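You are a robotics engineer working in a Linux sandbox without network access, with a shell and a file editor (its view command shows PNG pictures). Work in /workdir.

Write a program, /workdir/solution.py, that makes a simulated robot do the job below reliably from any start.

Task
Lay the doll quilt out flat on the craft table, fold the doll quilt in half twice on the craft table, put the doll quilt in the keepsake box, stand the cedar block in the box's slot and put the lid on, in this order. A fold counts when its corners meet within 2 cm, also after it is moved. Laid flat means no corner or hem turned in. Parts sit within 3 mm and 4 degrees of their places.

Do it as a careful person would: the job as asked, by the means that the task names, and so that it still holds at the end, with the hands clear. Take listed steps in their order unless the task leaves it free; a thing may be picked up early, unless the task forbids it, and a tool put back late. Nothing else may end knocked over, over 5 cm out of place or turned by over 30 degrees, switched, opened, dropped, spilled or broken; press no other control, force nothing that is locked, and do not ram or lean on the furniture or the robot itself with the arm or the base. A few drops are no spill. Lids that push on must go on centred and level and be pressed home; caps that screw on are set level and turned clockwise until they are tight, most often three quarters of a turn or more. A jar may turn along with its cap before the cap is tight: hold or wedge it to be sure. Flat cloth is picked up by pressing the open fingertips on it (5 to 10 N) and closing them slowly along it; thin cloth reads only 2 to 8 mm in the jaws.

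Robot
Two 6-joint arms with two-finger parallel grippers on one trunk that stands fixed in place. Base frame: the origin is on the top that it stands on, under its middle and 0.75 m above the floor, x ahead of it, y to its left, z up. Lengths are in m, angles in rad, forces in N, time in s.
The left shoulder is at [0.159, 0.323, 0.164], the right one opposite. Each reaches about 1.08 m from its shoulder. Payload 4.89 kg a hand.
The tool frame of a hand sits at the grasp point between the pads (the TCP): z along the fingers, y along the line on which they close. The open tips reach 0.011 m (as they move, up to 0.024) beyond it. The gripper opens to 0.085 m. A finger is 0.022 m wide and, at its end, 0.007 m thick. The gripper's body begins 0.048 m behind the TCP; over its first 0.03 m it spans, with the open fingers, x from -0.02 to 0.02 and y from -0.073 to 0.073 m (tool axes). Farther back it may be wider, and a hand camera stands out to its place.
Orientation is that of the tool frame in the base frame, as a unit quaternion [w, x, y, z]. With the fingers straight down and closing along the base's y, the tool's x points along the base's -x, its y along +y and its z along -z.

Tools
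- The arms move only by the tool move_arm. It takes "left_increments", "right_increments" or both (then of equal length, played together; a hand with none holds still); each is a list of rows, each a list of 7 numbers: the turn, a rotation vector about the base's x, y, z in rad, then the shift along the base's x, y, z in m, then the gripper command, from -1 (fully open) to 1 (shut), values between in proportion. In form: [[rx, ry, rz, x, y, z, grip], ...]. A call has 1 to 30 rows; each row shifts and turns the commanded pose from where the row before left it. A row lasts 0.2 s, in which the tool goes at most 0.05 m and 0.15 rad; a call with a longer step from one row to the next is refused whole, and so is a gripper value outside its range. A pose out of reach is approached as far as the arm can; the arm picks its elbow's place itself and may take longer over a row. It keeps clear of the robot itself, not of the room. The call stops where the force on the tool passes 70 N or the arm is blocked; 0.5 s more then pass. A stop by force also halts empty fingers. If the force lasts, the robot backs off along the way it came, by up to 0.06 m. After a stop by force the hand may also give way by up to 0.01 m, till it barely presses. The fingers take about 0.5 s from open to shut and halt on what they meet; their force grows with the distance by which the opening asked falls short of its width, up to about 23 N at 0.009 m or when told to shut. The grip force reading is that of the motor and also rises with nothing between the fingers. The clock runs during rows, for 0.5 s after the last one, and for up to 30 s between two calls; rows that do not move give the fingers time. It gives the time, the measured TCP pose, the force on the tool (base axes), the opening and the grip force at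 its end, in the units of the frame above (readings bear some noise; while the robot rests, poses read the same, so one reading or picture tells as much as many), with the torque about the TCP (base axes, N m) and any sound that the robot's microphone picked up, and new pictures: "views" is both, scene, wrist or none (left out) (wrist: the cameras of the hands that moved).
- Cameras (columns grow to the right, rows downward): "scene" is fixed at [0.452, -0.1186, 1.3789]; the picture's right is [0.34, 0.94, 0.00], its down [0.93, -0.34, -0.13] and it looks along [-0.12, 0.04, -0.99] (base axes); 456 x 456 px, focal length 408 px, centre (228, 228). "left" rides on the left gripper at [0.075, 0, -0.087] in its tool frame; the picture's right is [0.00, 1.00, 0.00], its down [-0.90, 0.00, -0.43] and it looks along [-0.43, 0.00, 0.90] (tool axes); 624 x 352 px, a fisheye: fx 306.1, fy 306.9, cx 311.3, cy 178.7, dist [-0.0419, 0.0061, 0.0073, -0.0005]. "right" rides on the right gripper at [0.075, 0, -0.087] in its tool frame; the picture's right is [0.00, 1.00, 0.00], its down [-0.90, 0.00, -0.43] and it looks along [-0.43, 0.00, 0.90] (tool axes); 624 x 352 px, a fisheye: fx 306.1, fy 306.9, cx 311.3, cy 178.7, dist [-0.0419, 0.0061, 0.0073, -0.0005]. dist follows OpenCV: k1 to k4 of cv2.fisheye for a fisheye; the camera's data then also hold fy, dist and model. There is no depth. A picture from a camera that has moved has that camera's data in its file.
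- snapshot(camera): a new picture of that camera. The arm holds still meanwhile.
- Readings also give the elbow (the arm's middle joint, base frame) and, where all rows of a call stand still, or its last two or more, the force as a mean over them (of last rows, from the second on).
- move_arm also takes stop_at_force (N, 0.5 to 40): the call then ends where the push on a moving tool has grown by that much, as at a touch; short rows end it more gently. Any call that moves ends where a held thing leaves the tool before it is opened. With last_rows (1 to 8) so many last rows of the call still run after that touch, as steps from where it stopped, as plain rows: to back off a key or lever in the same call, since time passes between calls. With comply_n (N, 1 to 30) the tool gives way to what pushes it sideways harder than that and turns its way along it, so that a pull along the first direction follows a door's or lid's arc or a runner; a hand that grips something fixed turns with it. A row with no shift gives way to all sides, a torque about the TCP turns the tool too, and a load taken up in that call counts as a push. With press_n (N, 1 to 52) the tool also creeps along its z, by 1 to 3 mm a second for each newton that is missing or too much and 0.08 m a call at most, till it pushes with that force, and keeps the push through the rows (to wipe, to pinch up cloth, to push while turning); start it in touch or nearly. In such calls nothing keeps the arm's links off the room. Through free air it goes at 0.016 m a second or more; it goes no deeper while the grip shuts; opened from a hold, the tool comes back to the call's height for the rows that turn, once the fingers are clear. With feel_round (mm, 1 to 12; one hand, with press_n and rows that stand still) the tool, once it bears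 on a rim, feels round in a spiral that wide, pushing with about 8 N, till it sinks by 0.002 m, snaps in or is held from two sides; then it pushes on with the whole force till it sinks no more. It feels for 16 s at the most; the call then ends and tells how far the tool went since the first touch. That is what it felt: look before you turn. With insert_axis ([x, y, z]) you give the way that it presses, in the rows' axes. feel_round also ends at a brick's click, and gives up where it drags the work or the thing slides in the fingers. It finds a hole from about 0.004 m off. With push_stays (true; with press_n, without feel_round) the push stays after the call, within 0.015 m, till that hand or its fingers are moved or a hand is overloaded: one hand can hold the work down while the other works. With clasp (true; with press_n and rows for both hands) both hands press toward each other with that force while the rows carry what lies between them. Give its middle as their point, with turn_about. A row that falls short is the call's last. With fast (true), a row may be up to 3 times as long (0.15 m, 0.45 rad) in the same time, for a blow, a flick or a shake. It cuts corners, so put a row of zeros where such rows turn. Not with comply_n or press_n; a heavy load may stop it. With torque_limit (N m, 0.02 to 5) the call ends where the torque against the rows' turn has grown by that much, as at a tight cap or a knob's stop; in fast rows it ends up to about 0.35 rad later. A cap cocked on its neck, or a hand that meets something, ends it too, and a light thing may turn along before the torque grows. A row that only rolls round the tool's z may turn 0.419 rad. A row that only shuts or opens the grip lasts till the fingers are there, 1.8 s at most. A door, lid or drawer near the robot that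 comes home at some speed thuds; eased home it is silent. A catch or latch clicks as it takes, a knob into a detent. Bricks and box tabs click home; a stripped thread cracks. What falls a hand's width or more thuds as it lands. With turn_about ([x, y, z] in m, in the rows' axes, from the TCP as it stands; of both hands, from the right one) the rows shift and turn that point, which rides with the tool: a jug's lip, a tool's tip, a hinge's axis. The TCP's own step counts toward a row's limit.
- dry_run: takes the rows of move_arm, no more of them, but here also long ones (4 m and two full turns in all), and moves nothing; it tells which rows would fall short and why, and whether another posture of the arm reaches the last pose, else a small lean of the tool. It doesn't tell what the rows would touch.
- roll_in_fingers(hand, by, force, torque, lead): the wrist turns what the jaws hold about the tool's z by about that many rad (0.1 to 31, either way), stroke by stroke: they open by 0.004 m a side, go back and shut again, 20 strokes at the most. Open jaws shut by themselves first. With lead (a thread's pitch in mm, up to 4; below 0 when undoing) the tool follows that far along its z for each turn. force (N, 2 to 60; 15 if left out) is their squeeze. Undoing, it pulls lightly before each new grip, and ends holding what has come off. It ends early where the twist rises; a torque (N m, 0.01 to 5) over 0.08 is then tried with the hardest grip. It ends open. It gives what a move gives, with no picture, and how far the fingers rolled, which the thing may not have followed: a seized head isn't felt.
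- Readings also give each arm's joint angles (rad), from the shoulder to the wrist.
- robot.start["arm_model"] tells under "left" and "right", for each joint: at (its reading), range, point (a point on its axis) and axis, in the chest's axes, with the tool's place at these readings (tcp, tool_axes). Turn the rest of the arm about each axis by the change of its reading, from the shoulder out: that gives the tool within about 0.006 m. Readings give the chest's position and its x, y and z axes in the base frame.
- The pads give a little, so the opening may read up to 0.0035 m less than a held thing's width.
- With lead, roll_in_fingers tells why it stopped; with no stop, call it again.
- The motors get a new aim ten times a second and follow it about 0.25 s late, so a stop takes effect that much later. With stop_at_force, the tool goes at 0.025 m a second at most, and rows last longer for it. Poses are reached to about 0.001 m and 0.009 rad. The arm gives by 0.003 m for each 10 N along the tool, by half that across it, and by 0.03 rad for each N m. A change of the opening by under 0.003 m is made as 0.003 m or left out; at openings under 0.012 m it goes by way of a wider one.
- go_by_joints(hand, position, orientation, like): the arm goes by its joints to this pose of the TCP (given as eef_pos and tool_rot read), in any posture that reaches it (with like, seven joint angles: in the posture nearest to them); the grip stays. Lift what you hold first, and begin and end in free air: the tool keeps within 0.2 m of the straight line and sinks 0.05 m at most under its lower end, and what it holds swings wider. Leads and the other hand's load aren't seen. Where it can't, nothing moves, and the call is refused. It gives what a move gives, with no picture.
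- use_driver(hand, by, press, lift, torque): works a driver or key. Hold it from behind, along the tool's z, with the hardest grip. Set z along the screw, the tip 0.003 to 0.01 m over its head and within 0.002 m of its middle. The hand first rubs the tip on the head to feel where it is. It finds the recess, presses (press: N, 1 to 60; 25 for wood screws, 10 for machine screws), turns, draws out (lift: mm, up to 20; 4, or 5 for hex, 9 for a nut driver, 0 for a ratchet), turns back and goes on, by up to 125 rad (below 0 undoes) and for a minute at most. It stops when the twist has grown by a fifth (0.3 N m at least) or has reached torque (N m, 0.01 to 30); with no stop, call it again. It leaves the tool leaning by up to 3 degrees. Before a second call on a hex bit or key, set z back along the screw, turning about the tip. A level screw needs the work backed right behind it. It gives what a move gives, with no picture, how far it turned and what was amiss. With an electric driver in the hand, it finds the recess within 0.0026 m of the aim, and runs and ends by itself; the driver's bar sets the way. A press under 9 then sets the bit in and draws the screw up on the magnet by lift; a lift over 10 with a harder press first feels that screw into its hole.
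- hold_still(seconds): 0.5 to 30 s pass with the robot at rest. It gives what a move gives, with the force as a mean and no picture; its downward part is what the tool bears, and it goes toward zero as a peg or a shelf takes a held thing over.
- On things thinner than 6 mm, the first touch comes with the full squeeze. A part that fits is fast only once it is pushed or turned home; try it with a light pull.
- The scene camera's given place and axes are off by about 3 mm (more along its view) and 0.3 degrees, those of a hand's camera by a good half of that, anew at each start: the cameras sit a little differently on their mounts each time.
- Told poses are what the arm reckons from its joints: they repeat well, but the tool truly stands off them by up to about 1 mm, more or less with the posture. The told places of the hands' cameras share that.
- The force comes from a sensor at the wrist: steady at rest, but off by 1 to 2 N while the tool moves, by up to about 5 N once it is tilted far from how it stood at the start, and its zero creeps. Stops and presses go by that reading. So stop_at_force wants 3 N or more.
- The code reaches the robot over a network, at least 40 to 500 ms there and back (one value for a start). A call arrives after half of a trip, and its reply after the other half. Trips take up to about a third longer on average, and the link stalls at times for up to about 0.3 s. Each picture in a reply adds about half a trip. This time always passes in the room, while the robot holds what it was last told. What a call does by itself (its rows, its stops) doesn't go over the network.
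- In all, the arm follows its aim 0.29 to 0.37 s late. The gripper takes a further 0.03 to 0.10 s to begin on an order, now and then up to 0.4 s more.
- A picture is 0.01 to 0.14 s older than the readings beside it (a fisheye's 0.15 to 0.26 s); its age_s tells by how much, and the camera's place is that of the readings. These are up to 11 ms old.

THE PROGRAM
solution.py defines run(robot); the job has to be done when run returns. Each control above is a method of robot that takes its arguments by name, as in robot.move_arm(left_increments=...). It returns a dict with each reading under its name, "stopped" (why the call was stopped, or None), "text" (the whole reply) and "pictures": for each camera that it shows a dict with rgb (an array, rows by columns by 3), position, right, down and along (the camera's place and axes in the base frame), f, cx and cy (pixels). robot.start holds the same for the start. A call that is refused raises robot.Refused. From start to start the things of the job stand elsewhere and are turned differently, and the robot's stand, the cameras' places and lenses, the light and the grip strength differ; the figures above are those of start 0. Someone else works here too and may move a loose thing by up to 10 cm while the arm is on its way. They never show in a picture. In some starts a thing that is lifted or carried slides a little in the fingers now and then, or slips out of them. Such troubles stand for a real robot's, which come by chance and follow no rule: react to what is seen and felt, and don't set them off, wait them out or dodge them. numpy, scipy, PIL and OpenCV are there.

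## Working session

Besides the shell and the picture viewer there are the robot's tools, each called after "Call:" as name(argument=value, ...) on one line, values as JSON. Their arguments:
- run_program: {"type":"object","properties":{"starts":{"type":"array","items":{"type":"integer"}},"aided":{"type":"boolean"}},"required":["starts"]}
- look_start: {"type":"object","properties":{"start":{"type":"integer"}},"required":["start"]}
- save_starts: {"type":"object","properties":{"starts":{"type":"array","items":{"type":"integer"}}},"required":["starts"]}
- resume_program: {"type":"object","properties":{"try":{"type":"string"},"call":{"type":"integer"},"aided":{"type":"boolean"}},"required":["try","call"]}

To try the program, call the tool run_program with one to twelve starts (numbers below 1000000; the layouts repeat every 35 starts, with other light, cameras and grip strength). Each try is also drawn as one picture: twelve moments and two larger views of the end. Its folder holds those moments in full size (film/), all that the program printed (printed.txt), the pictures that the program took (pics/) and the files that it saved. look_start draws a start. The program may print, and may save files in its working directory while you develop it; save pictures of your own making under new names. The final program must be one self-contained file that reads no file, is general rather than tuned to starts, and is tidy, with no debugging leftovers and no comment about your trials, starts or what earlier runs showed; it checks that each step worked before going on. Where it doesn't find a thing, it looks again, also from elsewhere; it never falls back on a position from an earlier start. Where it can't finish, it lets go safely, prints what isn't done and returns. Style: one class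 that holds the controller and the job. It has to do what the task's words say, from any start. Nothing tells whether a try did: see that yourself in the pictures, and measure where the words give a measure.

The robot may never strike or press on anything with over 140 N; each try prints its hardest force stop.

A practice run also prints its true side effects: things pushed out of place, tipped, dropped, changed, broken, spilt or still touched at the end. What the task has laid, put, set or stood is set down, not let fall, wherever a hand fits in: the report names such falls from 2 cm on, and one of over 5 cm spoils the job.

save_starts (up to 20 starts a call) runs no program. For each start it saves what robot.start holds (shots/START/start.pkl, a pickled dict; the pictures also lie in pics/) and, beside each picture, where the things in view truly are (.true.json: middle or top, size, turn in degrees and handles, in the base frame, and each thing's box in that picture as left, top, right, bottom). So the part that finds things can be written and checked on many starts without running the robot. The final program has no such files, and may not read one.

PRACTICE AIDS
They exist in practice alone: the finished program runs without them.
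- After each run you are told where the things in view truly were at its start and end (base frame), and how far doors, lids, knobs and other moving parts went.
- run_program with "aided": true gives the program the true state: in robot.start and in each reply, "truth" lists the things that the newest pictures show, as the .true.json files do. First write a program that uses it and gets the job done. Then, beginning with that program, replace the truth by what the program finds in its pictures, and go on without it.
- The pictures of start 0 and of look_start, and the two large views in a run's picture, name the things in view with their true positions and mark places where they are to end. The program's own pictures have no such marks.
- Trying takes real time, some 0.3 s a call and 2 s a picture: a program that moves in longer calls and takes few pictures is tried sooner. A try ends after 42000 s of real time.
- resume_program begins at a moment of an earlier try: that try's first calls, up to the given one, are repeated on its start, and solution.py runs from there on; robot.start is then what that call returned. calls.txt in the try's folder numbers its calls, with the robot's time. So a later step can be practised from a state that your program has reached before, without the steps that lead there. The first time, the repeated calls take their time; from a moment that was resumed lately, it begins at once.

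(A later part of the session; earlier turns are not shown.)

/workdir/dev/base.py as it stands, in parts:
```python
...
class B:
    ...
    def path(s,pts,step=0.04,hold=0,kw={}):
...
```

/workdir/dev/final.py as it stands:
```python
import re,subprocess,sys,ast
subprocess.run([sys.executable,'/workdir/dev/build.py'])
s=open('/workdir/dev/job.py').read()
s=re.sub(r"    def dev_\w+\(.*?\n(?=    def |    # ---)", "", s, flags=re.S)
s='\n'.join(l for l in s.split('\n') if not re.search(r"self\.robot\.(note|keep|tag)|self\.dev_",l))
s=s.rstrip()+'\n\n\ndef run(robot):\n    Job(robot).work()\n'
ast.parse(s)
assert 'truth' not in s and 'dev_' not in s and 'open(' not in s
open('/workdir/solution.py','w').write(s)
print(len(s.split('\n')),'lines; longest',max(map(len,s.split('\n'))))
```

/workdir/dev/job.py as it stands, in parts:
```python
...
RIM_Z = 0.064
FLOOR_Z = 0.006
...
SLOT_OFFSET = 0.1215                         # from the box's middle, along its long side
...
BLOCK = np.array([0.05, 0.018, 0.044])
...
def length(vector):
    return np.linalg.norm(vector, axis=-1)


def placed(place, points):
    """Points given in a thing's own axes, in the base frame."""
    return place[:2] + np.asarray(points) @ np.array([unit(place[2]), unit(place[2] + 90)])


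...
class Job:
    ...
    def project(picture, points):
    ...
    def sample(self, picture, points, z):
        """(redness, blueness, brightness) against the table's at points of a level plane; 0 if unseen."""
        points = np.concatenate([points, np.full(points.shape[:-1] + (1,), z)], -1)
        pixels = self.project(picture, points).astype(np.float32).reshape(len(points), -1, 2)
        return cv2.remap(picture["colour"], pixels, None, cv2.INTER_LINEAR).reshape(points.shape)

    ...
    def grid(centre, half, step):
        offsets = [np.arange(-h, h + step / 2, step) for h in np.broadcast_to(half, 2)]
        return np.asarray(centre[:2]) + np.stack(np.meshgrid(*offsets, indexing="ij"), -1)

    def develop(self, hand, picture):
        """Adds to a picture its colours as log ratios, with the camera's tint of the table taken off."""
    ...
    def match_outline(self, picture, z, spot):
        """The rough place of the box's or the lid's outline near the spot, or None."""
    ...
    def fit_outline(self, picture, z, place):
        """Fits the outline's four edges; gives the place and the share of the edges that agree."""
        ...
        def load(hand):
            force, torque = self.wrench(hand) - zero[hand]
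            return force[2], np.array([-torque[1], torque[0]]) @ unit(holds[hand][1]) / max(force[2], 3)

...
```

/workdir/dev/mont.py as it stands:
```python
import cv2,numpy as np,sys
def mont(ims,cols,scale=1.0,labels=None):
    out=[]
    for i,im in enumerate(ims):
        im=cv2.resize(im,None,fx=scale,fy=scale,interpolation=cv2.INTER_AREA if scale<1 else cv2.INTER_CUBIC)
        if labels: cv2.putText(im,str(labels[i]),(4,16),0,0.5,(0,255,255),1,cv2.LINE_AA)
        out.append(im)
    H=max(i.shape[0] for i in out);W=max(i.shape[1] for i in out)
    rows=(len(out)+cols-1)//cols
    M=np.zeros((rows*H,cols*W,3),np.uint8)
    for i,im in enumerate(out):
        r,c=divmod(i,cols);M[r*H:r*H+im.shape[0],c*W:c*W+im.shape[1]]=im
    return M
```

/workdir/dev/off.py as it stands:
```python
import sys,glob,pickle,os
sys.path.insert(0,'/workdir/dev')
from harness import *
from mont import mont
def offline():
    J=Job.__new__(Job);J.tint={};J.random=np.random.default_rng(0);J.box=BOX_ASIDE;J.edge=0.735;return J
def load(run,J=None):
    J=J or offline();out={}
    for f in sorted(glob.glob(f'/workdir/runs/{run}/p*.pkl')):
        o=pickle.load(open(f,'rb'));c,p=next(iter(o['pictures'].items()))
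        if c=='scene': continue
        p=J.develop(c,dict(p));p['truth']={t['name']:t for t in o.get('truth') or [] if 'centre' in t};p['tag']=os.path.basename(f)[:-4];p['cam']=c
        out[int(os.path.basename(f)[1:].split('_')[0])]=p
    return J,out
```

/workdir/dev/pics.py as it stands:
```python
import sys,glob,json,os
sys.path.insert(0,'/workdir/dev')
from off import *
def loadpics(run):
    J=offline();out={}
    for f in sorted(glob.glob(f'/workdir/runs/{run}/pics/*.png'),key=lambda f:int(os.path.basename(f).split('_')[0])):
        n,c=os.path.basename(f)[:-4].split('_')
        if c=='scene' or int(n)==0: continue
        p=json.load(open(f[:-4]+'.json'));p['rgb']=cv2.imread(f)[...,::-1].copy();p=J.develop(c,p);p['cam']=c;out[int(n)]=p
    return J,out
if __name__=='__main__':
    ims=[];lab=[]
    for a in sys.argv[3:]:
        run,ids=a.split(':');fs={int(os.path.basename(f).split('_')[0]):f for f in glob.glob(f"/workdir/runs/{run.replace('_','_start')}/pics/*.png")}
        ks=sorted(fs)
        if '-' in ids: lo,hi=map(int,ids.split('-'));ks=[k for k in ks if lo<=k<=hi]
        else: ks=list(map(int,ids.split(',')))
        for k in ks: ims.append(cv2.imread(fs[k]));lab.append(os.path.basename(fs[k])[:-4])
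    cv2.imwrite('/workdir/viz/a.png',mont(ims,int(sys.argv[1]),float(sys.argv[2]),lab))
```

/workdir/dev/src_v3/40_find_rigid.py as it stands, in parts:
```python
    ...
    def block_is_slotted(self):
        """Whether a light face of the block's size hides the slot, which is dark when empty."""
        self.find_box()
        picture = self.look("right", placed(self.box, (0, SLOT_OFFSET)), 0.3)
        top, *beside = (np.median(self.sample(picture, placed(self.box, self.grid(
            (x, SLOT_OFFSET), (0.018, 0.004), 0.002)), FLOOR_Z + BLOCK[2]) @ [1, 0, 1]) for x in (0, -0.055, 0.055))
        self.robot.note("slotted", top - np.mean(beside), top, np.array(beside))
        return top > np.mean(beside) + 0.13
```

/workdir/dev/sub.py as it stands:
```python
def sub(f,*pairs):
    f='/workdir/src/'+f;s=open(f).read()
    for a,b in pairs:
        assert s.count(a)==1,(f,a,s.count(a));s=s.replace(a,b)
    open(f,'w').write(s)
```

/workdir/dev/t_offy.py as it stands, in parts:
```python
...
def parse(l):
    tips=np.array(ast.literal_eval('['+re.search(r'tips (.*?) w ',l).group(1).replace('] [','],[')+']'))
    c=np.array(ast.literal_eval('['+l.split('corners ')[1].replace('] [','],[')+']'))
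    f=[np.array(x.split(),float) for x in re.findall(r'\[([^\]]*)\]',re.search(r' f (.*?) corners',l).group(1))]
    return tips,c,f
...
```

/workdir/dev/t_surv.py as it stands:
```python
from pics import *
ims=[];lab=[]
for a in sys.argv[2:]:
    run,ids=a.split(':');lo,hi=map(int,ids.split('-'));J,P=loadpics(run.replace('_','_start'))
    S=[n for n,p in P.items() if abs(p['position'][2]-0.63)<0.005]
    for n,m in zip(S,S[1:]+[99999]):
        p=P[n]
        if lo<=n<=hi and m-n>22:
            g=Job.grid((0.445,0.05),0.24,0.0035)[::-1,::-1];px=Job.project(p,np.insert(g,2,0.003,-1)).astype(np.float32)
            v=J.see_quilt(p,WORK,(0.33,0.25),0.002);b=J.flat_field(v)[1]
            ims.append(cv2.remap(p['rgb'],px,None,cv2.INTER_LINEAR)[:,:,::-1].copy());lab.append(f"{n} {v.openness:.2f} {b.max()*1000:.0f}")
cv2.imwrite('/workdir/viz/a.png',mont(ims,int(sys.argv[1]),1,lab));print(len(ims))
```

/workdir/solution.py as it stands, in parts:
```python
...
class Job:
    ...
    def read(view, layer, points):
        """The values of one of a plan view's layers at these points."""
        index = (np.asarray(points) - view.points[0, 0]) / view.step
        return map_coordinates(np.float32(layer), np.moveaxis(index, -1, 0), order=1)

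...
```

```bash
cd /workdir && cat dev/t_checks.py | head -50 && timeout 500 python dev/t_checks.py 133 2>&1 | tail -60
```

```text
from pics import *
# replays check_fold on the pictures of unaided runs
ims=[];lab=[]
for run in sorted(glob.glob(f'/workdir/runs/{sys.argv[1]}_start*')):
    J,P=loadpics(os.path.basename(run));ks=sorted(P)
    for a,b in zip(ks,ks[1:]):
        p,q=P[a],P[b]
        if abs(p['position'][2]-0.36)<0.004 and abs(q['position'][2]-0.36)<0.004 and length(p['position']-q['position'])<0.01:
            spot=(p['position']+q['position'])[:2]/2;box=p['cam']=='right';folds=1 if not box and spot[0]>0.4 else 2
            it=iter((p,q));J.look=lambda *a:next(it);res=[]
            J.dev_fold=lambda *a:res.extend(a)
            try: J.check_fold('left',spot,folds,FLOOR_Z*box);ok='ok'
            except RuntimeError as e: ok='FAIL'
            t=f"{run.split('start')[1]} {a} {'box' if box else folds} {ok}"
            print(t,*((np.round(res[3]*1000),round(res[4]*1000),round(float(res[5]),2)) if res else ()))
            g=J.grid(spot,(0.21 if folds==1 else 0.13,0.13),0.0007);px=J.project(p,np.insert(g,2,0.005+0.006*box,-1)).astype(np.float32)
            im=cv2.remap(p['rgb'][...,::-1].copy(),px,None,cv2.INTER_LINEAR)[::-1,::-1];im=np.pad(im,((0,601-len(im)),(0,0),(0,0)))
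            if ok=='FAIL' or box or len(sys.argv)>2: ims.append(np.ascontiguousarray(im));lab.append(t)
cv2.imwrite('/workdir/viz/a.png',mont(ims,6,0.67,lab))
149 259 1 ok [13.  4.] 9 0.76
149 299 2 ok [4. 9.] 11 0.86
149 323 box ok [8. 6.] 7 0.9
150 281 1 ok [15.  3.] 10 0.91
150 320 2 ok [5. 3.] 11 0.92
150 344 box ok [10.  9.] 10 0.92
151 299 1 ok [20.  6.] 10 0.93
151 339 2 FAIL [7. 6.] 17 0.89
151 512 1 ok [20.  5.] 12 0.93
151 551 2 ok [ 7. 11.] 16 0.92
151 576 box ok [10.  5.] 7 0.89
152 326 1 ok [19.  4.] 10 0.9
152 365 2 ok [7. 6.] 13 0.91
152 391 box ok [10.  9.] 10 0.91
153 169 1 ok [17.  2.] 11 0.8
153 209 2 FAIL [4. 6.] 18 0.79
153 549 1 ok [16.  2.] 8 0.8
153 586 2 ok [4. 4.] 17 0.81
153 614 box FAIL [-16.   6.] 14 0.0
153 843 1 ok [16.  2.] 10 0.79
153 880 2 ok [7. 2.] 10 0.82
153 904 box ok [6. 1.] 5 0.89
154 307 1 ok [18.  3.] 14 0.82
154 346 2 ok [7. 4.] 12 0.92
154 370 box ok [8. 5.] 11 0.9
155 134 1 ok [17.  4.] 8 0.93
155 175 2 ok [8. 7.] 13 0.93
155 201 box ok [8. 4.] 9 0.89
156 176 1 ok [17.  3.] 9 0.86
156 216 2 ok [4. 8.] 14 0.86
156 242 box ok [ 7. 12.] 12 0.9
157 298 1 ok [13.  1.] 10 0.93
157 337 2 ok [1. 8.] 17 0.93
157 363 box ok [ 9. 10.] 9 0.89
158 221 1 ok [15.  3.] 10 0.92
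158 260 2 ok [3. 4.] 11 0.9
158 285 box ok [9. 4.] 9 0.9
159 368 1 ok [6. 0.] 7 0.93
159 411 2 ok [2. 6.] 9 0.93
159 436 box ok [8. 2.] 5 0.9
160 429 1 ok [10.  3.] 6 0.86
160 467 2 FAIL [9. 2.] 9 0.86
160 622 1 ok [15.  3.] 8 0.84
160 659 2 FAIL [12.  3.] 18 0.03
160 1047 1 ok [15.  2.] 9 0.86
160 1084 2 ok [ 6. 10.] 10 0.87
160 1107 box ok [5. 7.] 6 0.86
```

```bash
cd /workdir/dev && cat t_zoom.py | head -50 && timeout 500 python t_zoom.py 133 2>&1 | tail -30
```

```text
from pics import *
# t_zoom.py RUN : 5 mm grid zooms of the loose corner in the last boxed check (both views)
ims=[];lab=[]
for run in sorted(glob.glob(f'/workdir/runs/{sys.argv[1]}_start*')):
    if len(sys.argv)>2 and run.split('start')[1] not in sys.argv[2:]: continue
    J,P=loadpics(os.path.basename(run));ks=sorted(P)
    a,b=[(a,b) for a,b in zip(ks,ks[1:]) if P[a]['cam']=='right' and abs(P[a]['position'][2]-0.36)<0.004 and length(P[a]['position']-P[b]['position'])<0.01][-1]
    for n in (a,b)[:1+(len(sys.argv)>2)]:
        p=P[n];v=J.see_folded(p,p['position'][:2],FLOOR_Z);g=J.grid(v.outline[3]+[0.015,-0.015],0.03,0.00025)
        im=cv2.remap(p['rgb'][...,::-1].copy(),J.project(p,np.insert(g,2,0.01,-1)).astype(np.float32),None,cv2.INTER_CUBIC)[::-1,::-1].copy()
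        im=cv2.convertScaleAbs(im,alpha=1.5);im[::40,::4]=255;im[::4,::40]=255;ims.append(im);lab.append(run.split('start')[1])
cv2.imwrite('/workdir/viz/b.png',mont(ims,6,1,lab))
```

View /workdir/viz/a.png

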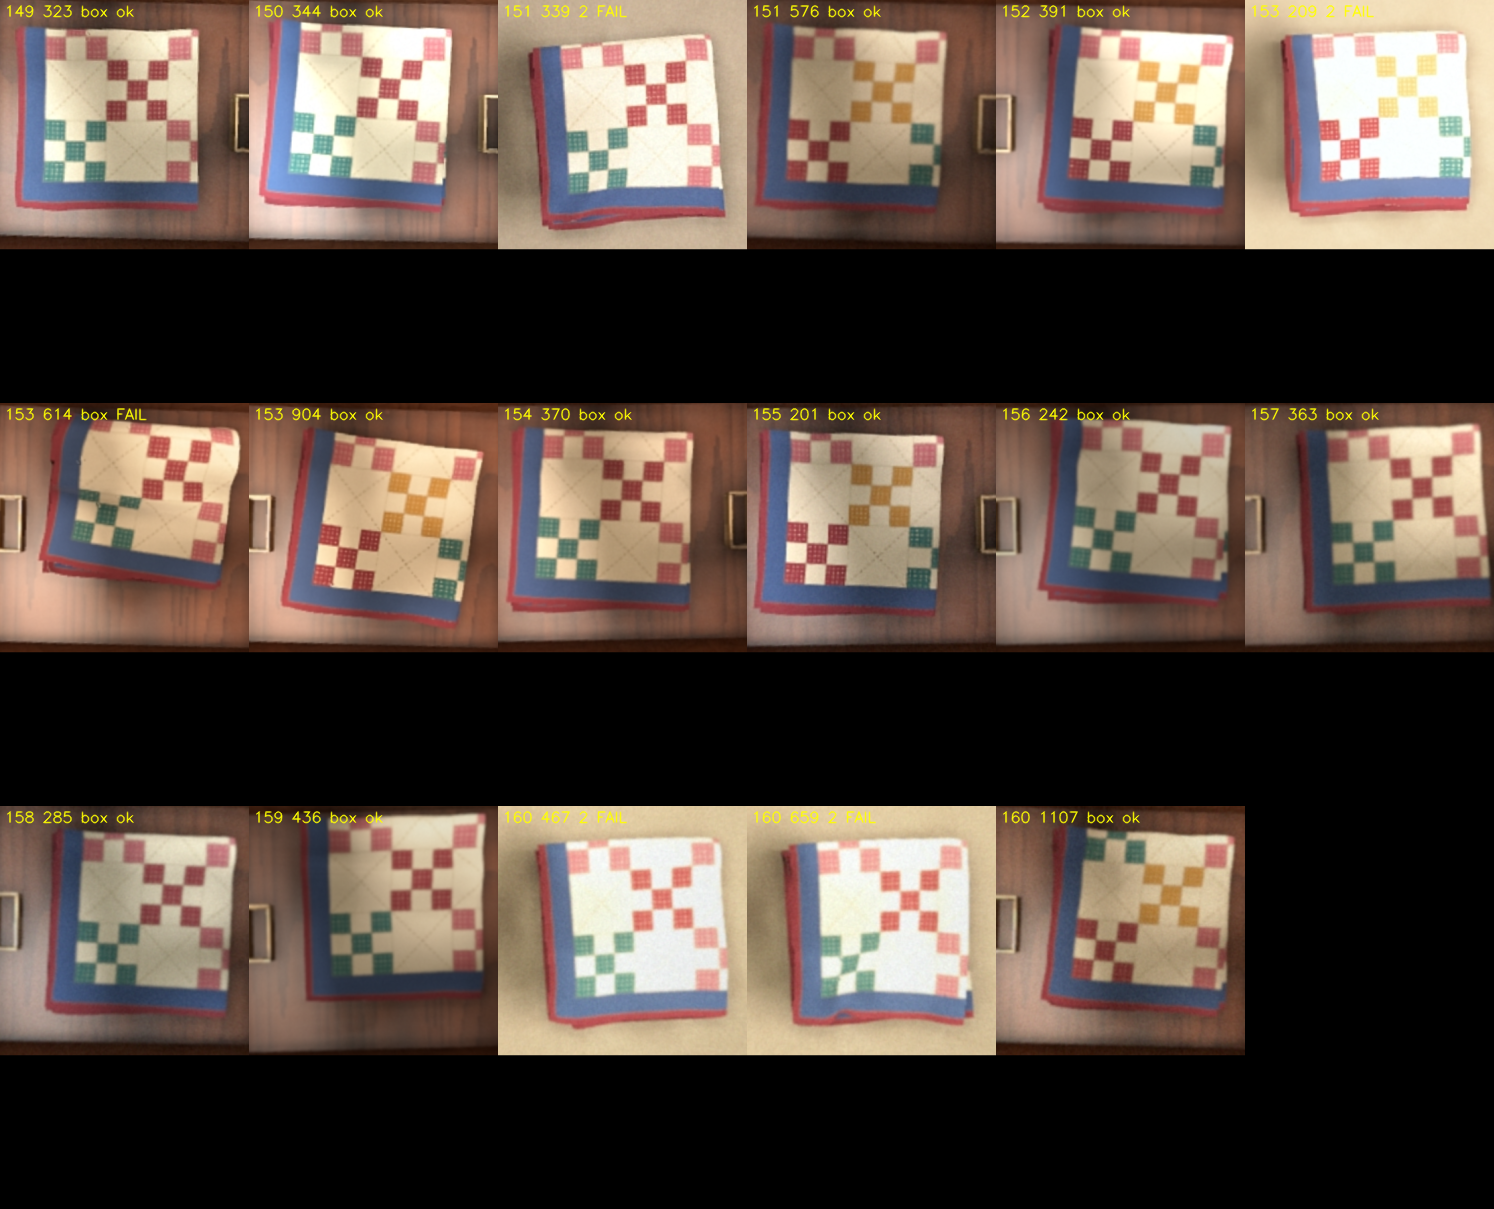

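View /workdir/viz/b.png

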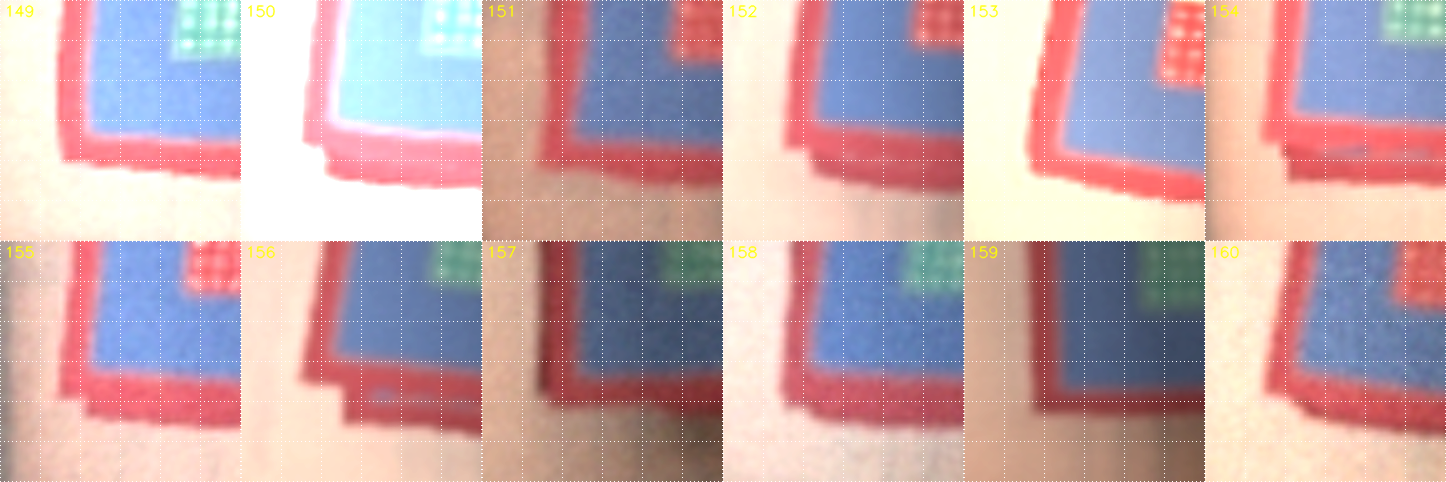

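```bash
cd /workdir/dev && cat > t_stage.py <<'EOF'
from pics import *
# t_stage.py RUN : last flat view (a.png) and last open-box view (b.png) of each try
A=[];B=[];lab=[]
for run in sorted(glob.glob(f'/workdir/runs/{sys.argv[1]}_start*')):
    J,P=loadpics(os.path.basename(run));ks=sorted(P)
    a=[k for k in ks if P[k]['cam']=='left' and abs(P[k]['position'][2]-0.6)<0.004][-1]
    b=[k for k in ks if P[k]['cam']=='right' and abs(P[k]['position'][2]-0.424)<0.004][-1]
    for n,L,z in ((a,A,0.003),(b,B,0.03)):
        p=P[n];g=J.grid(p['position'][:2],0.25 if L is A else 0.2,0.0014 if L is A else 0.0011)
        im=cv2.remap(p['rgb'][...,::-1].copy(),J.project(p,np.insert(g,2,z,-1)).astype(np.float32),None,cv2.INTER_CUBIC)[::-1,::-1].copy()
        L.append(im)
    lab.append(run.split('start')[1])
cv2.imwrite('/workdir/viz/a.png',mont(A,4,1,lab));cv2.imwrite('/workdir/viz/b.png',mont(B,4,1,lab))
EOF
timeout 500 python t_stage.py 133
```

```text
(no output)
```

View /workdir/viz/a.png

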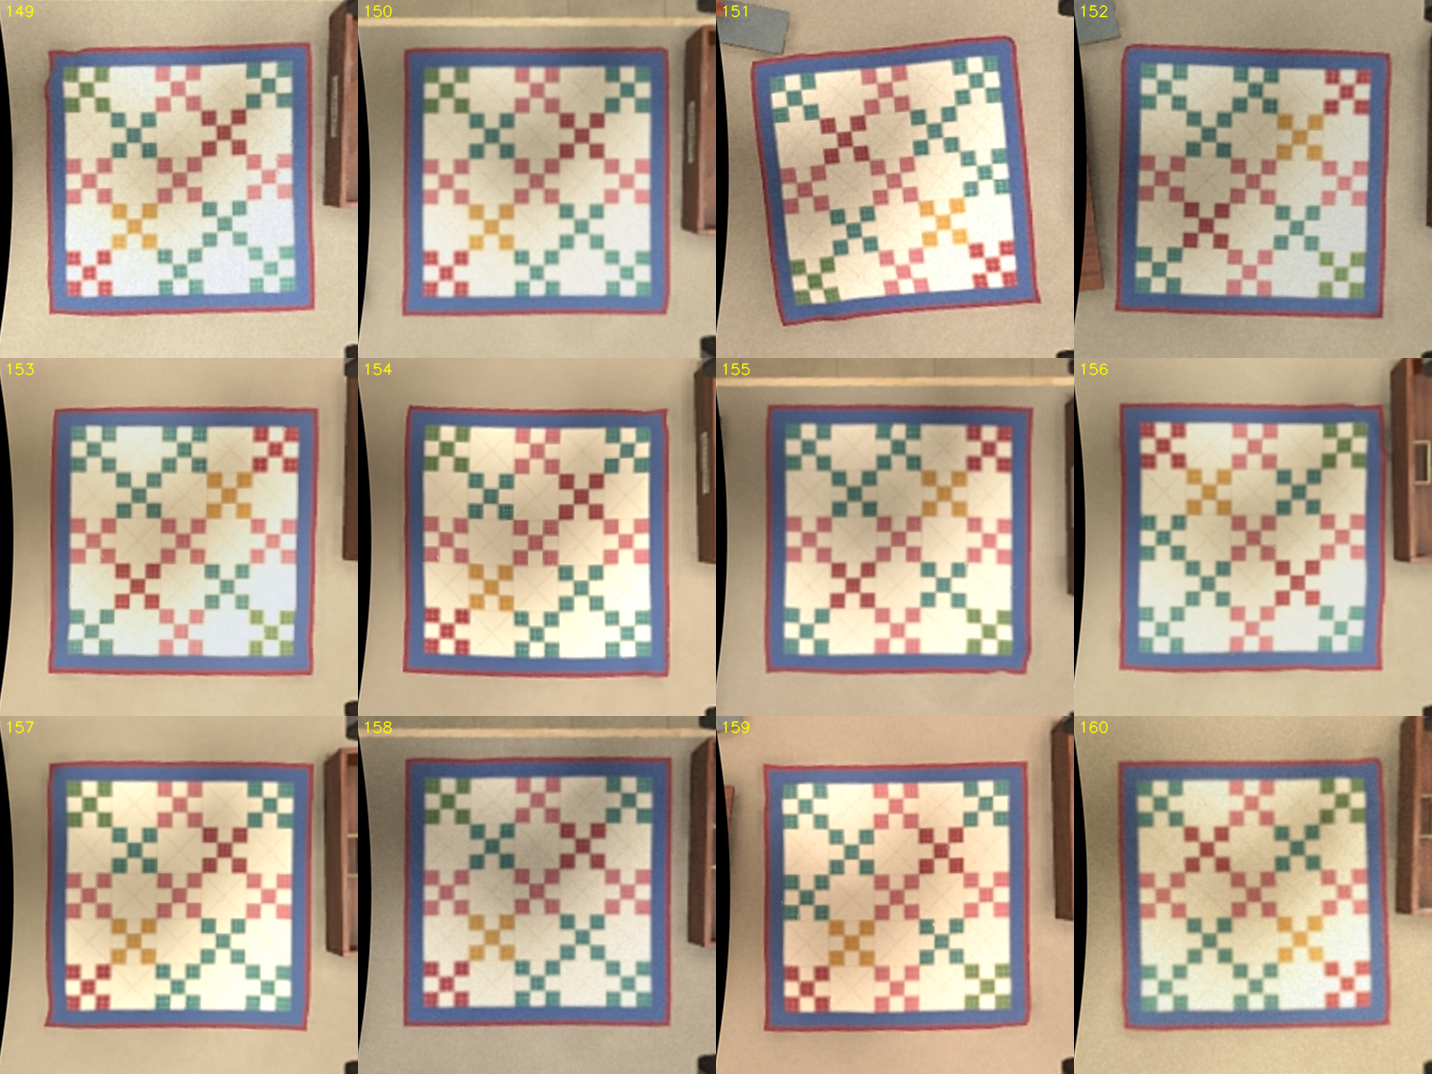

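View /workdir/viz/b.png

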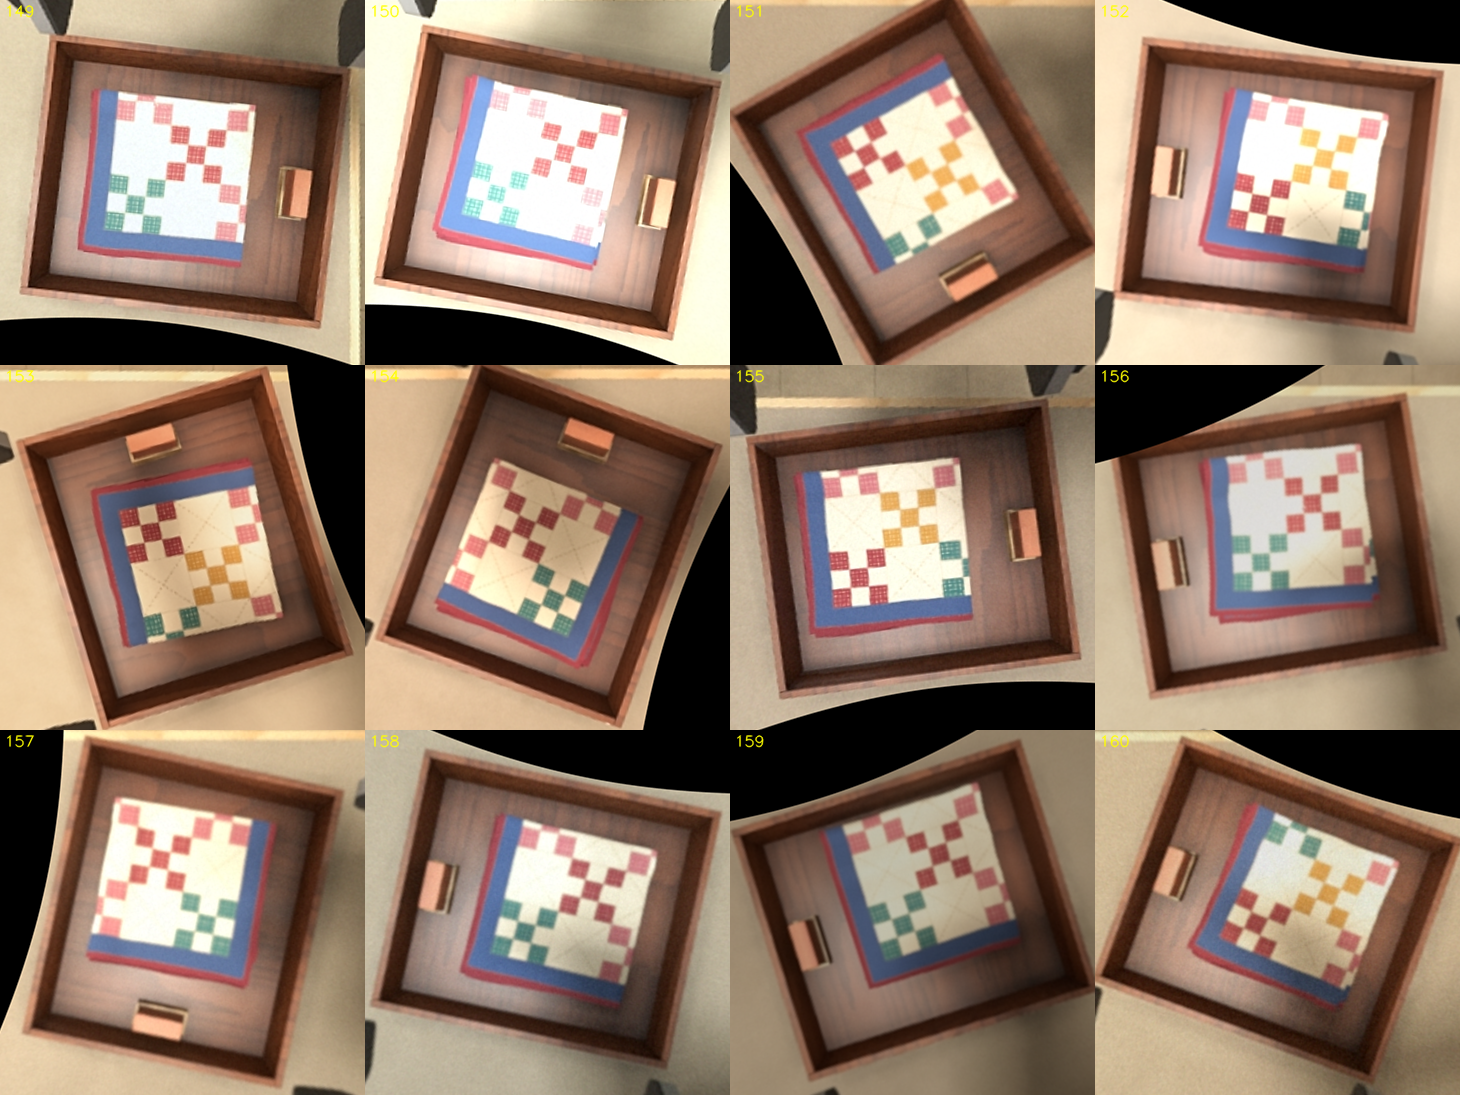

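```bash
cd /workdir && cat dev/calls.py; sed -n 1,40p dev/pics.py; for s in 151 160; do grep -n -i "force\b\|stopped" runs/133_start$s/calls.txt | grep -v stop_at_force | cut -c1-220 | head -8; done; sed -n '405,450p' runs/133_start152/calls.txt | cut -c1-150
```

```text
import sys,glob,os
# calls.py RUN_START:picfrom-picto
for a in sys.argv[1:]:
    run,r=a.split(':');lo,hi=map(int,r.split('-'));d='/workdir/runs/'+run.replace('_','_start')
    ks=sorted({int(os.path.basename(f).split('_')[0]) for f in glob.glob(d+'/pics/*.png')}-{0});it=iter(ks);k=0;p=0;out=[]
    for l in open(d+'/calls.txt'):
        w=l.split();t=float(w[1])
        if w[3]=='snapshot': k=next(it);s=f'[S{k}=c{w[0]}@{t:.0f}]'
        else: s=f'{t-p:.1f}' if w[3]=='move_arm' else ''
        if lo<=k<hi and s: out.append(s)
        p=t
    print(run,*out)
import sys,glob,json,os
sys.path.insert(0,'/workdir/dev')
from off import *
def loadpics(run):
    J=offline();out={}
    for f in sorted(glob.glob(f'/workdir/runs/{run}/pics/*.png'),key=lambda f:int(os.path.basename(f).split('_')[0])):
        n,c=os.path.basename(f)[:-4].split('_')
        if c=='scene' or int(n)==0: continue
        p=json.load(open(f[:-4]+'.json'));p['rgb']=cv2.imread(f)[...,::-1].copy();p=J.develop(c,p);p['cam']=c;out[int(n)]=p
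    return J,out
if __name__=='__main__':
    ims=[];lab=[]
    for a in sys.argv[3:]:
        run,ids=a.split(':');fs={int(os.path.basename(f).split('_')[0]):f for f in glob.glob(f"/workdir/runs/{run.replace('_','_start')}/pics/*.png")}
        ks=sorted(fs)
        if '-' in ids: lo,hi=map(int,ids.split('-'));ks=[k for k in ks if lo<=k<=hi]
        else: ks=list(map(int,ids.split(',')))
        for k in ks: ims.append(cv2.imread(fs[k]));lab.append(os.path.basename(fs[k])[:-4])
    cv2.imwrite('/workdir/viz/a.png',mont(ims,int(sys.argv[1]),float(sys.argv[2]),lab))
405 987.6 s move_arm
406 988.8 s hold_still
407 988.9 s snapshot
408 991.5 s move_arm
409 992.7 s hold_still
410 992.9 s snapshot
411 994.7 s move_arm
412 996.3 s move_arm
413 997.3 s move_arm
414 998.2 s move_arm
415 999.8 s move_arm
416 1001.3 s move_arm
417 1004.5 s move_arm
418 1008.4 s move_arm
419 1009.6 s hold_still
420 1009.7 s snapshot
421 1012.3 s move_arm
422 1013.5 s hold_still
423 1013.7 s snapshot
424 1016.1 s move_arm
425 1017.3 s hold_still
426 1017.4 s snapshot
427 1024.5 s move_arm
428 1026.9 s move_arm
429 1028.6 s move_arm
430 1031.8 s move_arm
431 1033.5 s move_arm
432 1034.9 s move_arm
433 1040.8 s move_arm
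434 1042.0 s hold_still
435 1042.2 s snapshot
436 1046.2 s move_arm
437 1050.5 s move_arm
438 1051.7 s hold_still
439 1051.9 s snapshot
440 1053.9 s move_arm
441 1055.1 s hold_still
442 1055.2 s snapshot
443 1061.7 s move_arm
444 1062.9 s hold_still
445 1063.0 s snapshot
446 1066.9 s move_arm
447 1070.6 s move_arm
448 1071.8 s hold_still
449 1072.0 s snapshot
450 1076.0 s move_arm
```

```bash
cd /workdir && ls runs/133_start152/pics | grep png | sort -n | awk -F_ '$1>392' | tr '\n' ' '; python dev/pics.py 5 0.48 133_152:395-470
```

```text
394_right.png 397_right.png 400_right.png 404_left.png 409_left.png 412_left.png 415_left.png 418_left.png 430_right.png 433_right.png 436_right.png 439_right.png 443_right.png 446_right.png 449_right.png 460_right.png 463_right.png 473_right.png 476_right.png 479_right.png 489_right.png 493_left.png 496_left.png 499_left.png 503_right.png 506_right.png 510_right.png 
```

View /workdir/viz/a.png

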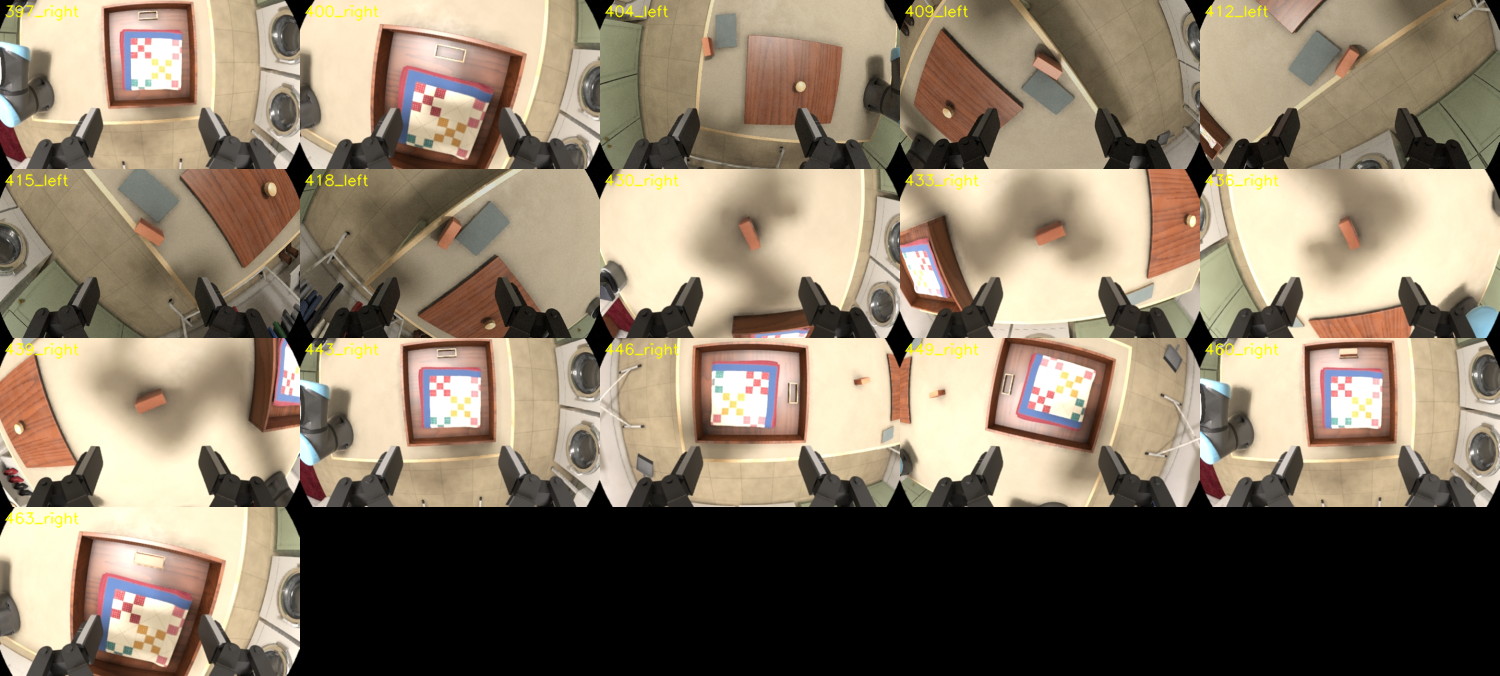

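```bash
cd /workdir/dev && cat off.py | head -40; ls ../runs | sed 's/_start.*//' | uniq -c | tail -25 | tr '\n' ';'; cat > t_slot.py <<'EOF'
from pics import *
import pickle
from multiprocessing import Pool
def one(run):
    out=[]
    try: J,P=loadpics(os.path.basename(run))
    except Exception as e: return out
    ks=sorted(P)
    for a,b in zip(ks,ks[1:]):
        p,q=P[a],P[b]
        if q['cam']=='right'==p['cam'] and abs(q['position'][2]-0.3)<0.004 and abs(p['position'][2]-0.464)<0.004:
            place=J.match_outline(p,RIM_Z,p['position'][:2]);place,_=J.fit_outline(p,RIM_Z,place)
            if length(placed(place,(0,SLOT_OFFSET))-q['position'][:2])>0.1: place[2]+=180
            out.append((os.path.basename(run),b,place,{k:v for k,v in q.items() if k!='colour'},{k:v for k,v in p.items() if k!='colour'},J.tint['right']))
    return out
if __name__=='__main__':
    runs=[r for n in sys.argv[1:] for r in sorted(glob.glob(f'/workdir/runs/{n}_start*'))]
    with Pool(4) as pool: R=sum(pool.map(one,runs),[])
    pickle.dump(R,open('/tmp/slot.pkl','wb'));print(len(R))
EOF
timeout 550 python t_slot.py 133 130
```

```text
import sys,glob,pickle,os
sys.path.insert(0,'/workdir/dev')
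from harness import *
from mont import mont
def offline():
    J=Job.__new__(Job);J.tint={};J.random=np.random.default_rng(0);J.box=BOX_ASIDE;J.edge=0.735;return J
def load(run,J=None):
    J=J or offline();out={}
    for f in sorted(glob.glob(f'/workdir/runs/{run}/p*.pkl')):
        o=pickle.load(open(f,'rb'));c,p=next(iter(o['pictures'].items()))
        if c=='scene': continue
        p=J.develop(c,dict(p));p['truth']={t['name']:t for t in o.get('truth') or [] if 'centre' in t};p['tag']=os.path.basename(f)[:-4];p['cam']=c
        out[int(os.path.basename(f)[1:].split('_')[0])]=p
    return J,out
     12 109;      1 110;      1 111;      1 112;      1 113;      1 114;      1 115;      1 116;      1 117;      1 118;      1 119;      1 120;      1 121;      1 122;     12 123;      1 124;      1 125;      1 126;     12 127;      1 128;     12 129;     12 130;      1 131;      1 132;     12 133;53
```

```bash
cd /workdir/dev && cat > t_slot2.py <<'EOF'
from pics import *
import pickle
R=pickle.load(open('/tmp/slot.pkl','rb'));ims=[];lab=[];rows=[]
for run,b,place,q,p,tint in R:
    J=offline();J.tint={'right':tint};q=J.develop('right',q)
    top,*bes=(np.median(J.sample(q,placed(place,J.grid((x,SLOT_OFFSET),(0.018,0.004),0.002)),FLOOR_Z+BLOCK[2]).reshape(-1,3),0) for x in (0,-0.055,0.055))
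    d=top-np.mean(bes,0)
    g=placed(place,J.grid((0,SLOT_OFFSET),(0.08,0.03),0.0007))
    im=cv2.remap(q['rgb'][...,::-1].copy(),J.project(q,np.insert(g,2,0.05,-1)).astype(np.float32),None,cv2.INTER_LINEAR).transpose(1,0,2).copy()
    rows.append((d@[1,0,1],im,f"{run.split('start')[1]} {d@[1,0,1]:.2f} {d[0]:.2f} {d[1]:.2f} {d[2]:.2f}"))
rows.sort(key=lambda r:r[0])
cv2.imwrite('/workdir/viz/a.png',mont([r[1] for r in rows],6,1,[r[2] for r in rows]))
EOF
python t_slot2.py
```

```text
(no output)
```

View /workdir/viz/a.png

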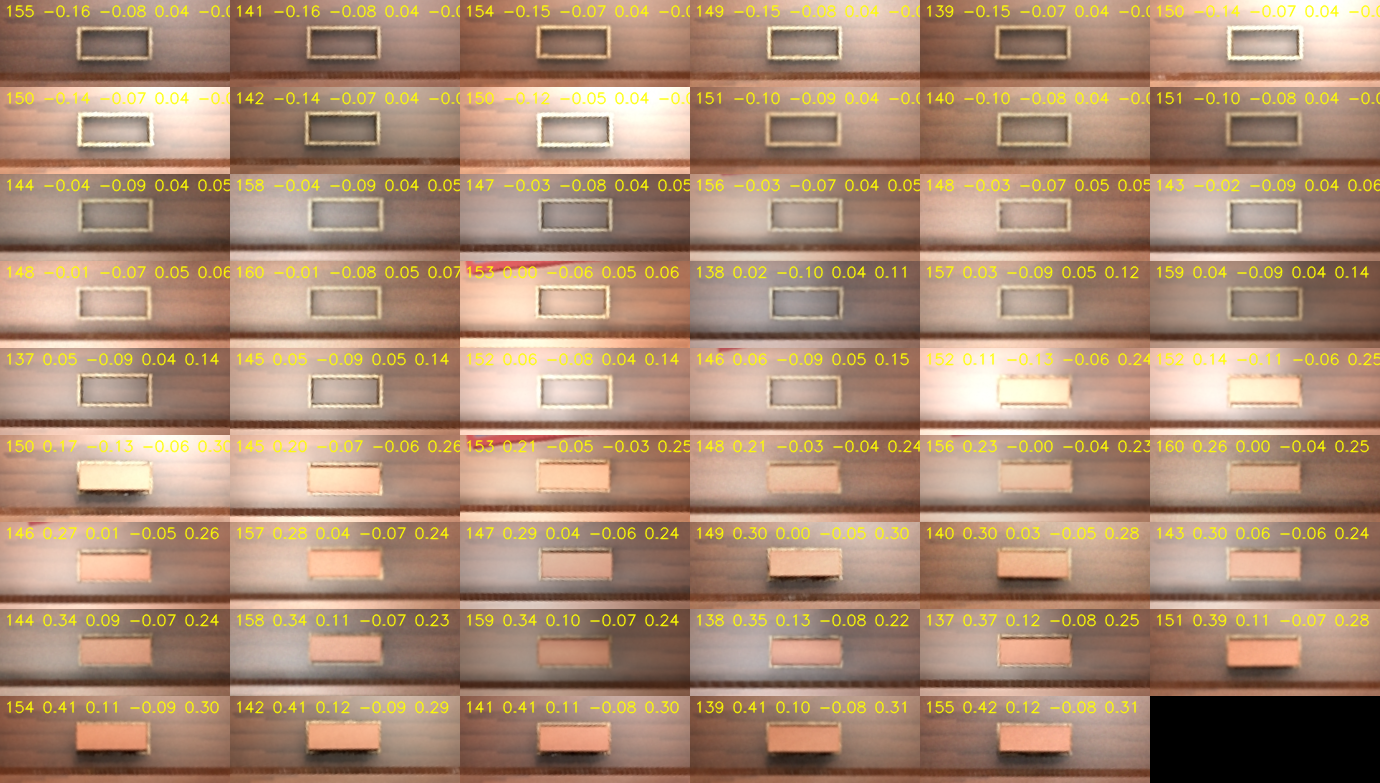

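```bash
cd /workdir/dev && cat > t_slot3.py <<'EOF'
from pics import *
import pickle
R=pickle.load(open('/tmp/slot.pkl','rb'));full=None
for gain in (1,0.6,1.1,1.2,1.3):
    D=[]
    for run,b,place,q,p,tint in R:
        J=offline();J.tint={'right':tint};q=dict(q);q['rgb']=np.uint8(np.clip(q['rgb']*float(gain),0,255));q=J.develop('right',q)
        top,*bes=(np.median(J.sample(q,placed(place,J.grid((x,SLOT_OFFSET),(0.018,0.004),0.002)),FLOOR_Z+BLOCK[2]).reshape(-1,3),0) for x in (0,-0.055,0.055))
        D.append(top-np.mean(bes,0))
    D=np.array(D)
    if full is None: full=D@[1,0,1]>0.09
    print('gain',gain,*[f"{w}: empty<={(D@w)[~full].max():.2f} full>={(D@w)[full].min():.2f} |" for w in ([1,0,1],[0,-2,1],[0,-3,1],[0.3,-3,1])])
EOF
python t_slot3.py; timeout 400 python t_surv.py 8 133_160:10-1050 | tail -3
```

```text
gain 1 [1, 0, 1]: empty<=0.06 full>=0.11 | [0, -2, 1]: empty<=0.06 full>=0.31 | [0, -3, 1]: empty<=0.01 full>=0.34 | [0.3, -3, 1]: empty<=-0.01 full>=0.33 |
gain 0.6 [1, 0, 1]: empty<=0.06 full>=0.11 | [0, -2, 1]: empty<=0.06 full>=0.31 | [0, -3, 1]: empty<=0.01 full>=0.34 | [0.3, -3, 1]: empty<=-0.01 full>=0.33 |
gain 1.1 [1, 0, 1]: empty<=0.10 full>=0.07 | [0, -2, 1]: empty<=0.06 full>=0.18 | [0, -3, 1]: empty<=0.02 full>=0.18 | [0.3, -3, 1]: empty<=0.00 full>=0.14 |
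gain 1.2 [1, 0, 1]: empty<=0.08 full>=0.02 | [0, -2, 1]: empty<=0.13 full>=0.03 | [0, -3, 1]: empty<=0.11 full>=-0.03 | [0.3, -3, 1]: empty<=0.08 full>=-0.06 |
gain 1.3 [1, 0, 1]: empty<=0.11 full>=0.00 | [0, -2, 1]: empty<=0.13 full>=-0.03 | [0, -3, 1]: empty<=0.13 full>=-0.10 | [0.3, -3, 1]: empty<=0.10 full>=-0.13 |
19
```

View /workdir/viz/a.png

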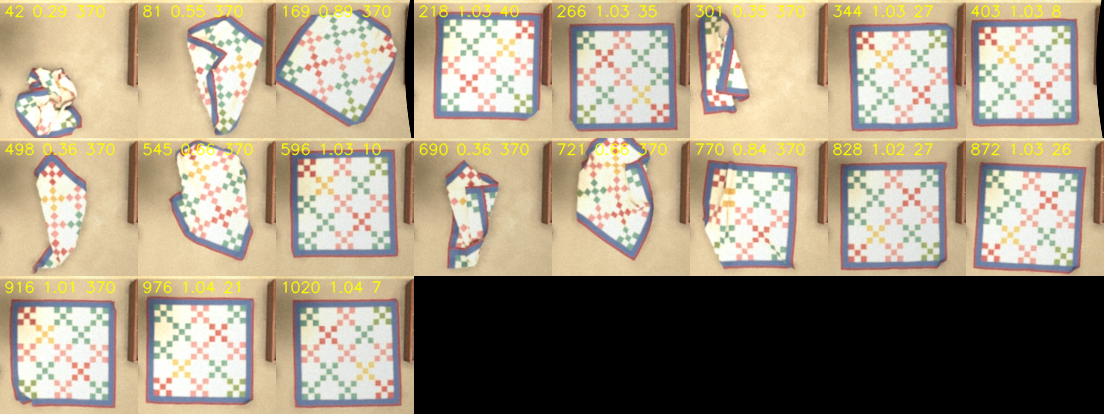

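```bash
cd /workdir && cat > /tmp/e3.py <<'EOF'
import sys; sys.path.insert(0,'/workdir/dev')
from sub import sub
sub('40_find_rigid.py',
('''"""Whether a light face of the block's size hides the slot, which is dark when empty."""''',
 '''"""Whether a face that is lighter and yellower than the box's floor hides the slot."""'''),
("@ [1, 0, 1]) for x in","@ [0, -2, 1]) for x in"),
("np.mean(beside) + 0.13","np.mean(beside) + 0.17"))
EOF
python /tmp/e3.py; python dev/final.py; python - <<'EOF'
import ast,re
s=open('/workdir/solution.py').read();t=ast.parse(s)
for f in ast.walk(t):
    if isinstance(f,ast.FunctionDef):
        st={n.id for n in ast.walk(f) if isinstance(n,ast.Name) and isinstance(n.ctx,ast.Store)}|{a.arg for a in f.args.args}
        ld={n.id for n in ast.walk(f) if isinstance(n,ast.Name) and isinstance(n.ctx,ast.Load)}
        if st-ld-{'_'}: print('unused in',f.name,st-ld-{'_'})
        if len(re.findall(r'\b'+f.name+r'\b',s))<2: print('uncalled',f.name)
for n in t.body:
    if isinstance(n,ast.Assign) and len(re.findall(r'\b'+n.targets[0].id+r'\b',s))<2: print('unused const',n.targets[0].id)
EOF
grep -n -B2 -A2 -- "# ------" solution.py | cut -c1-100; grep -n "print(" solution.py; ls runs | grep -E "^(109|123|127|129)_" | head -3; ls runs/129_start130 | head; ls runs/129_start130/pics | head -3
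```

```text
1347 lines; longest 123
uncalled __init__
91-        self.folded = False
92-
93:    # ------------------------------------------------------------------ motion
94-
95-    def pose(self, hand):
--
199-        return np.array([self.state[hand + "_wrist_force"], self.state[hand + "_torque"]])
200-
201:    # ------------------------------------------------------------------ cameras
202-
203-    @staticmethod
--
256-        return np.clip(np.minimum(red + blue, 3 * red) / 0.2, 0, 1)
257-
258:    # ------------------------------------------------------------------ finding box, lid and bl
259-
260-    def match_outline(self, picture, z, spot):
--
448-        return top > np.mean(beside) + 0.17
449-
450:    # ------------------------------------------------------------------ seeing the quilt
451-
452-    @staticmethod
--
747-        return corner
748-
749:    # ------------------------------------------------------------------ handling the quilt
750-
751-    def has_cloth(self, hand, thickest=0.01):
--
1085-        self.slip_off(dict.fromkeys(HANDS, ahead), 0.03)
1086-
1087:    # ------------------------------------------------------------------ box, lid and block
1088-
1089-    def slide_box(self, goal):
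--
1259-            raise RuntimeError("the lid is not home on the box")
1260-
1261:    # ------------------------------------------------------------------ the job
1262-
1263-    def let_go(self):
947:                print("Spreading the quilt again:", error)
1322:            print("Failed:", error)
1340:                print("Not done:", "; ".join(name for _, _, name in steps[done:]))
1342:        print("Done.")
109_start81
109_start83
109_start84
calls.txt
film
film.png
k08.pkl
k13.pkl
k18.pkl
log.txt
p01_.pkl
p02_room.pkl
p03_room.pkl
000_left.json
000_left.png
000_right.json
```

```bash
cd /workdir/dev && timeout 570 python t_slot.py 109 123 127 129 && sed -i 's/d@\[1,0,1\]/d@[0,-2,1]/g; s/{d\[0\]:.2f} {d\[1\]:.2f} {d\[2\]:.2f}/{d[0]+d[2]:.2f}/; s/rows\],6,1,/rows],10,0.65,/' t_slot2.py && python t_slot2.py
```

```text
99
```

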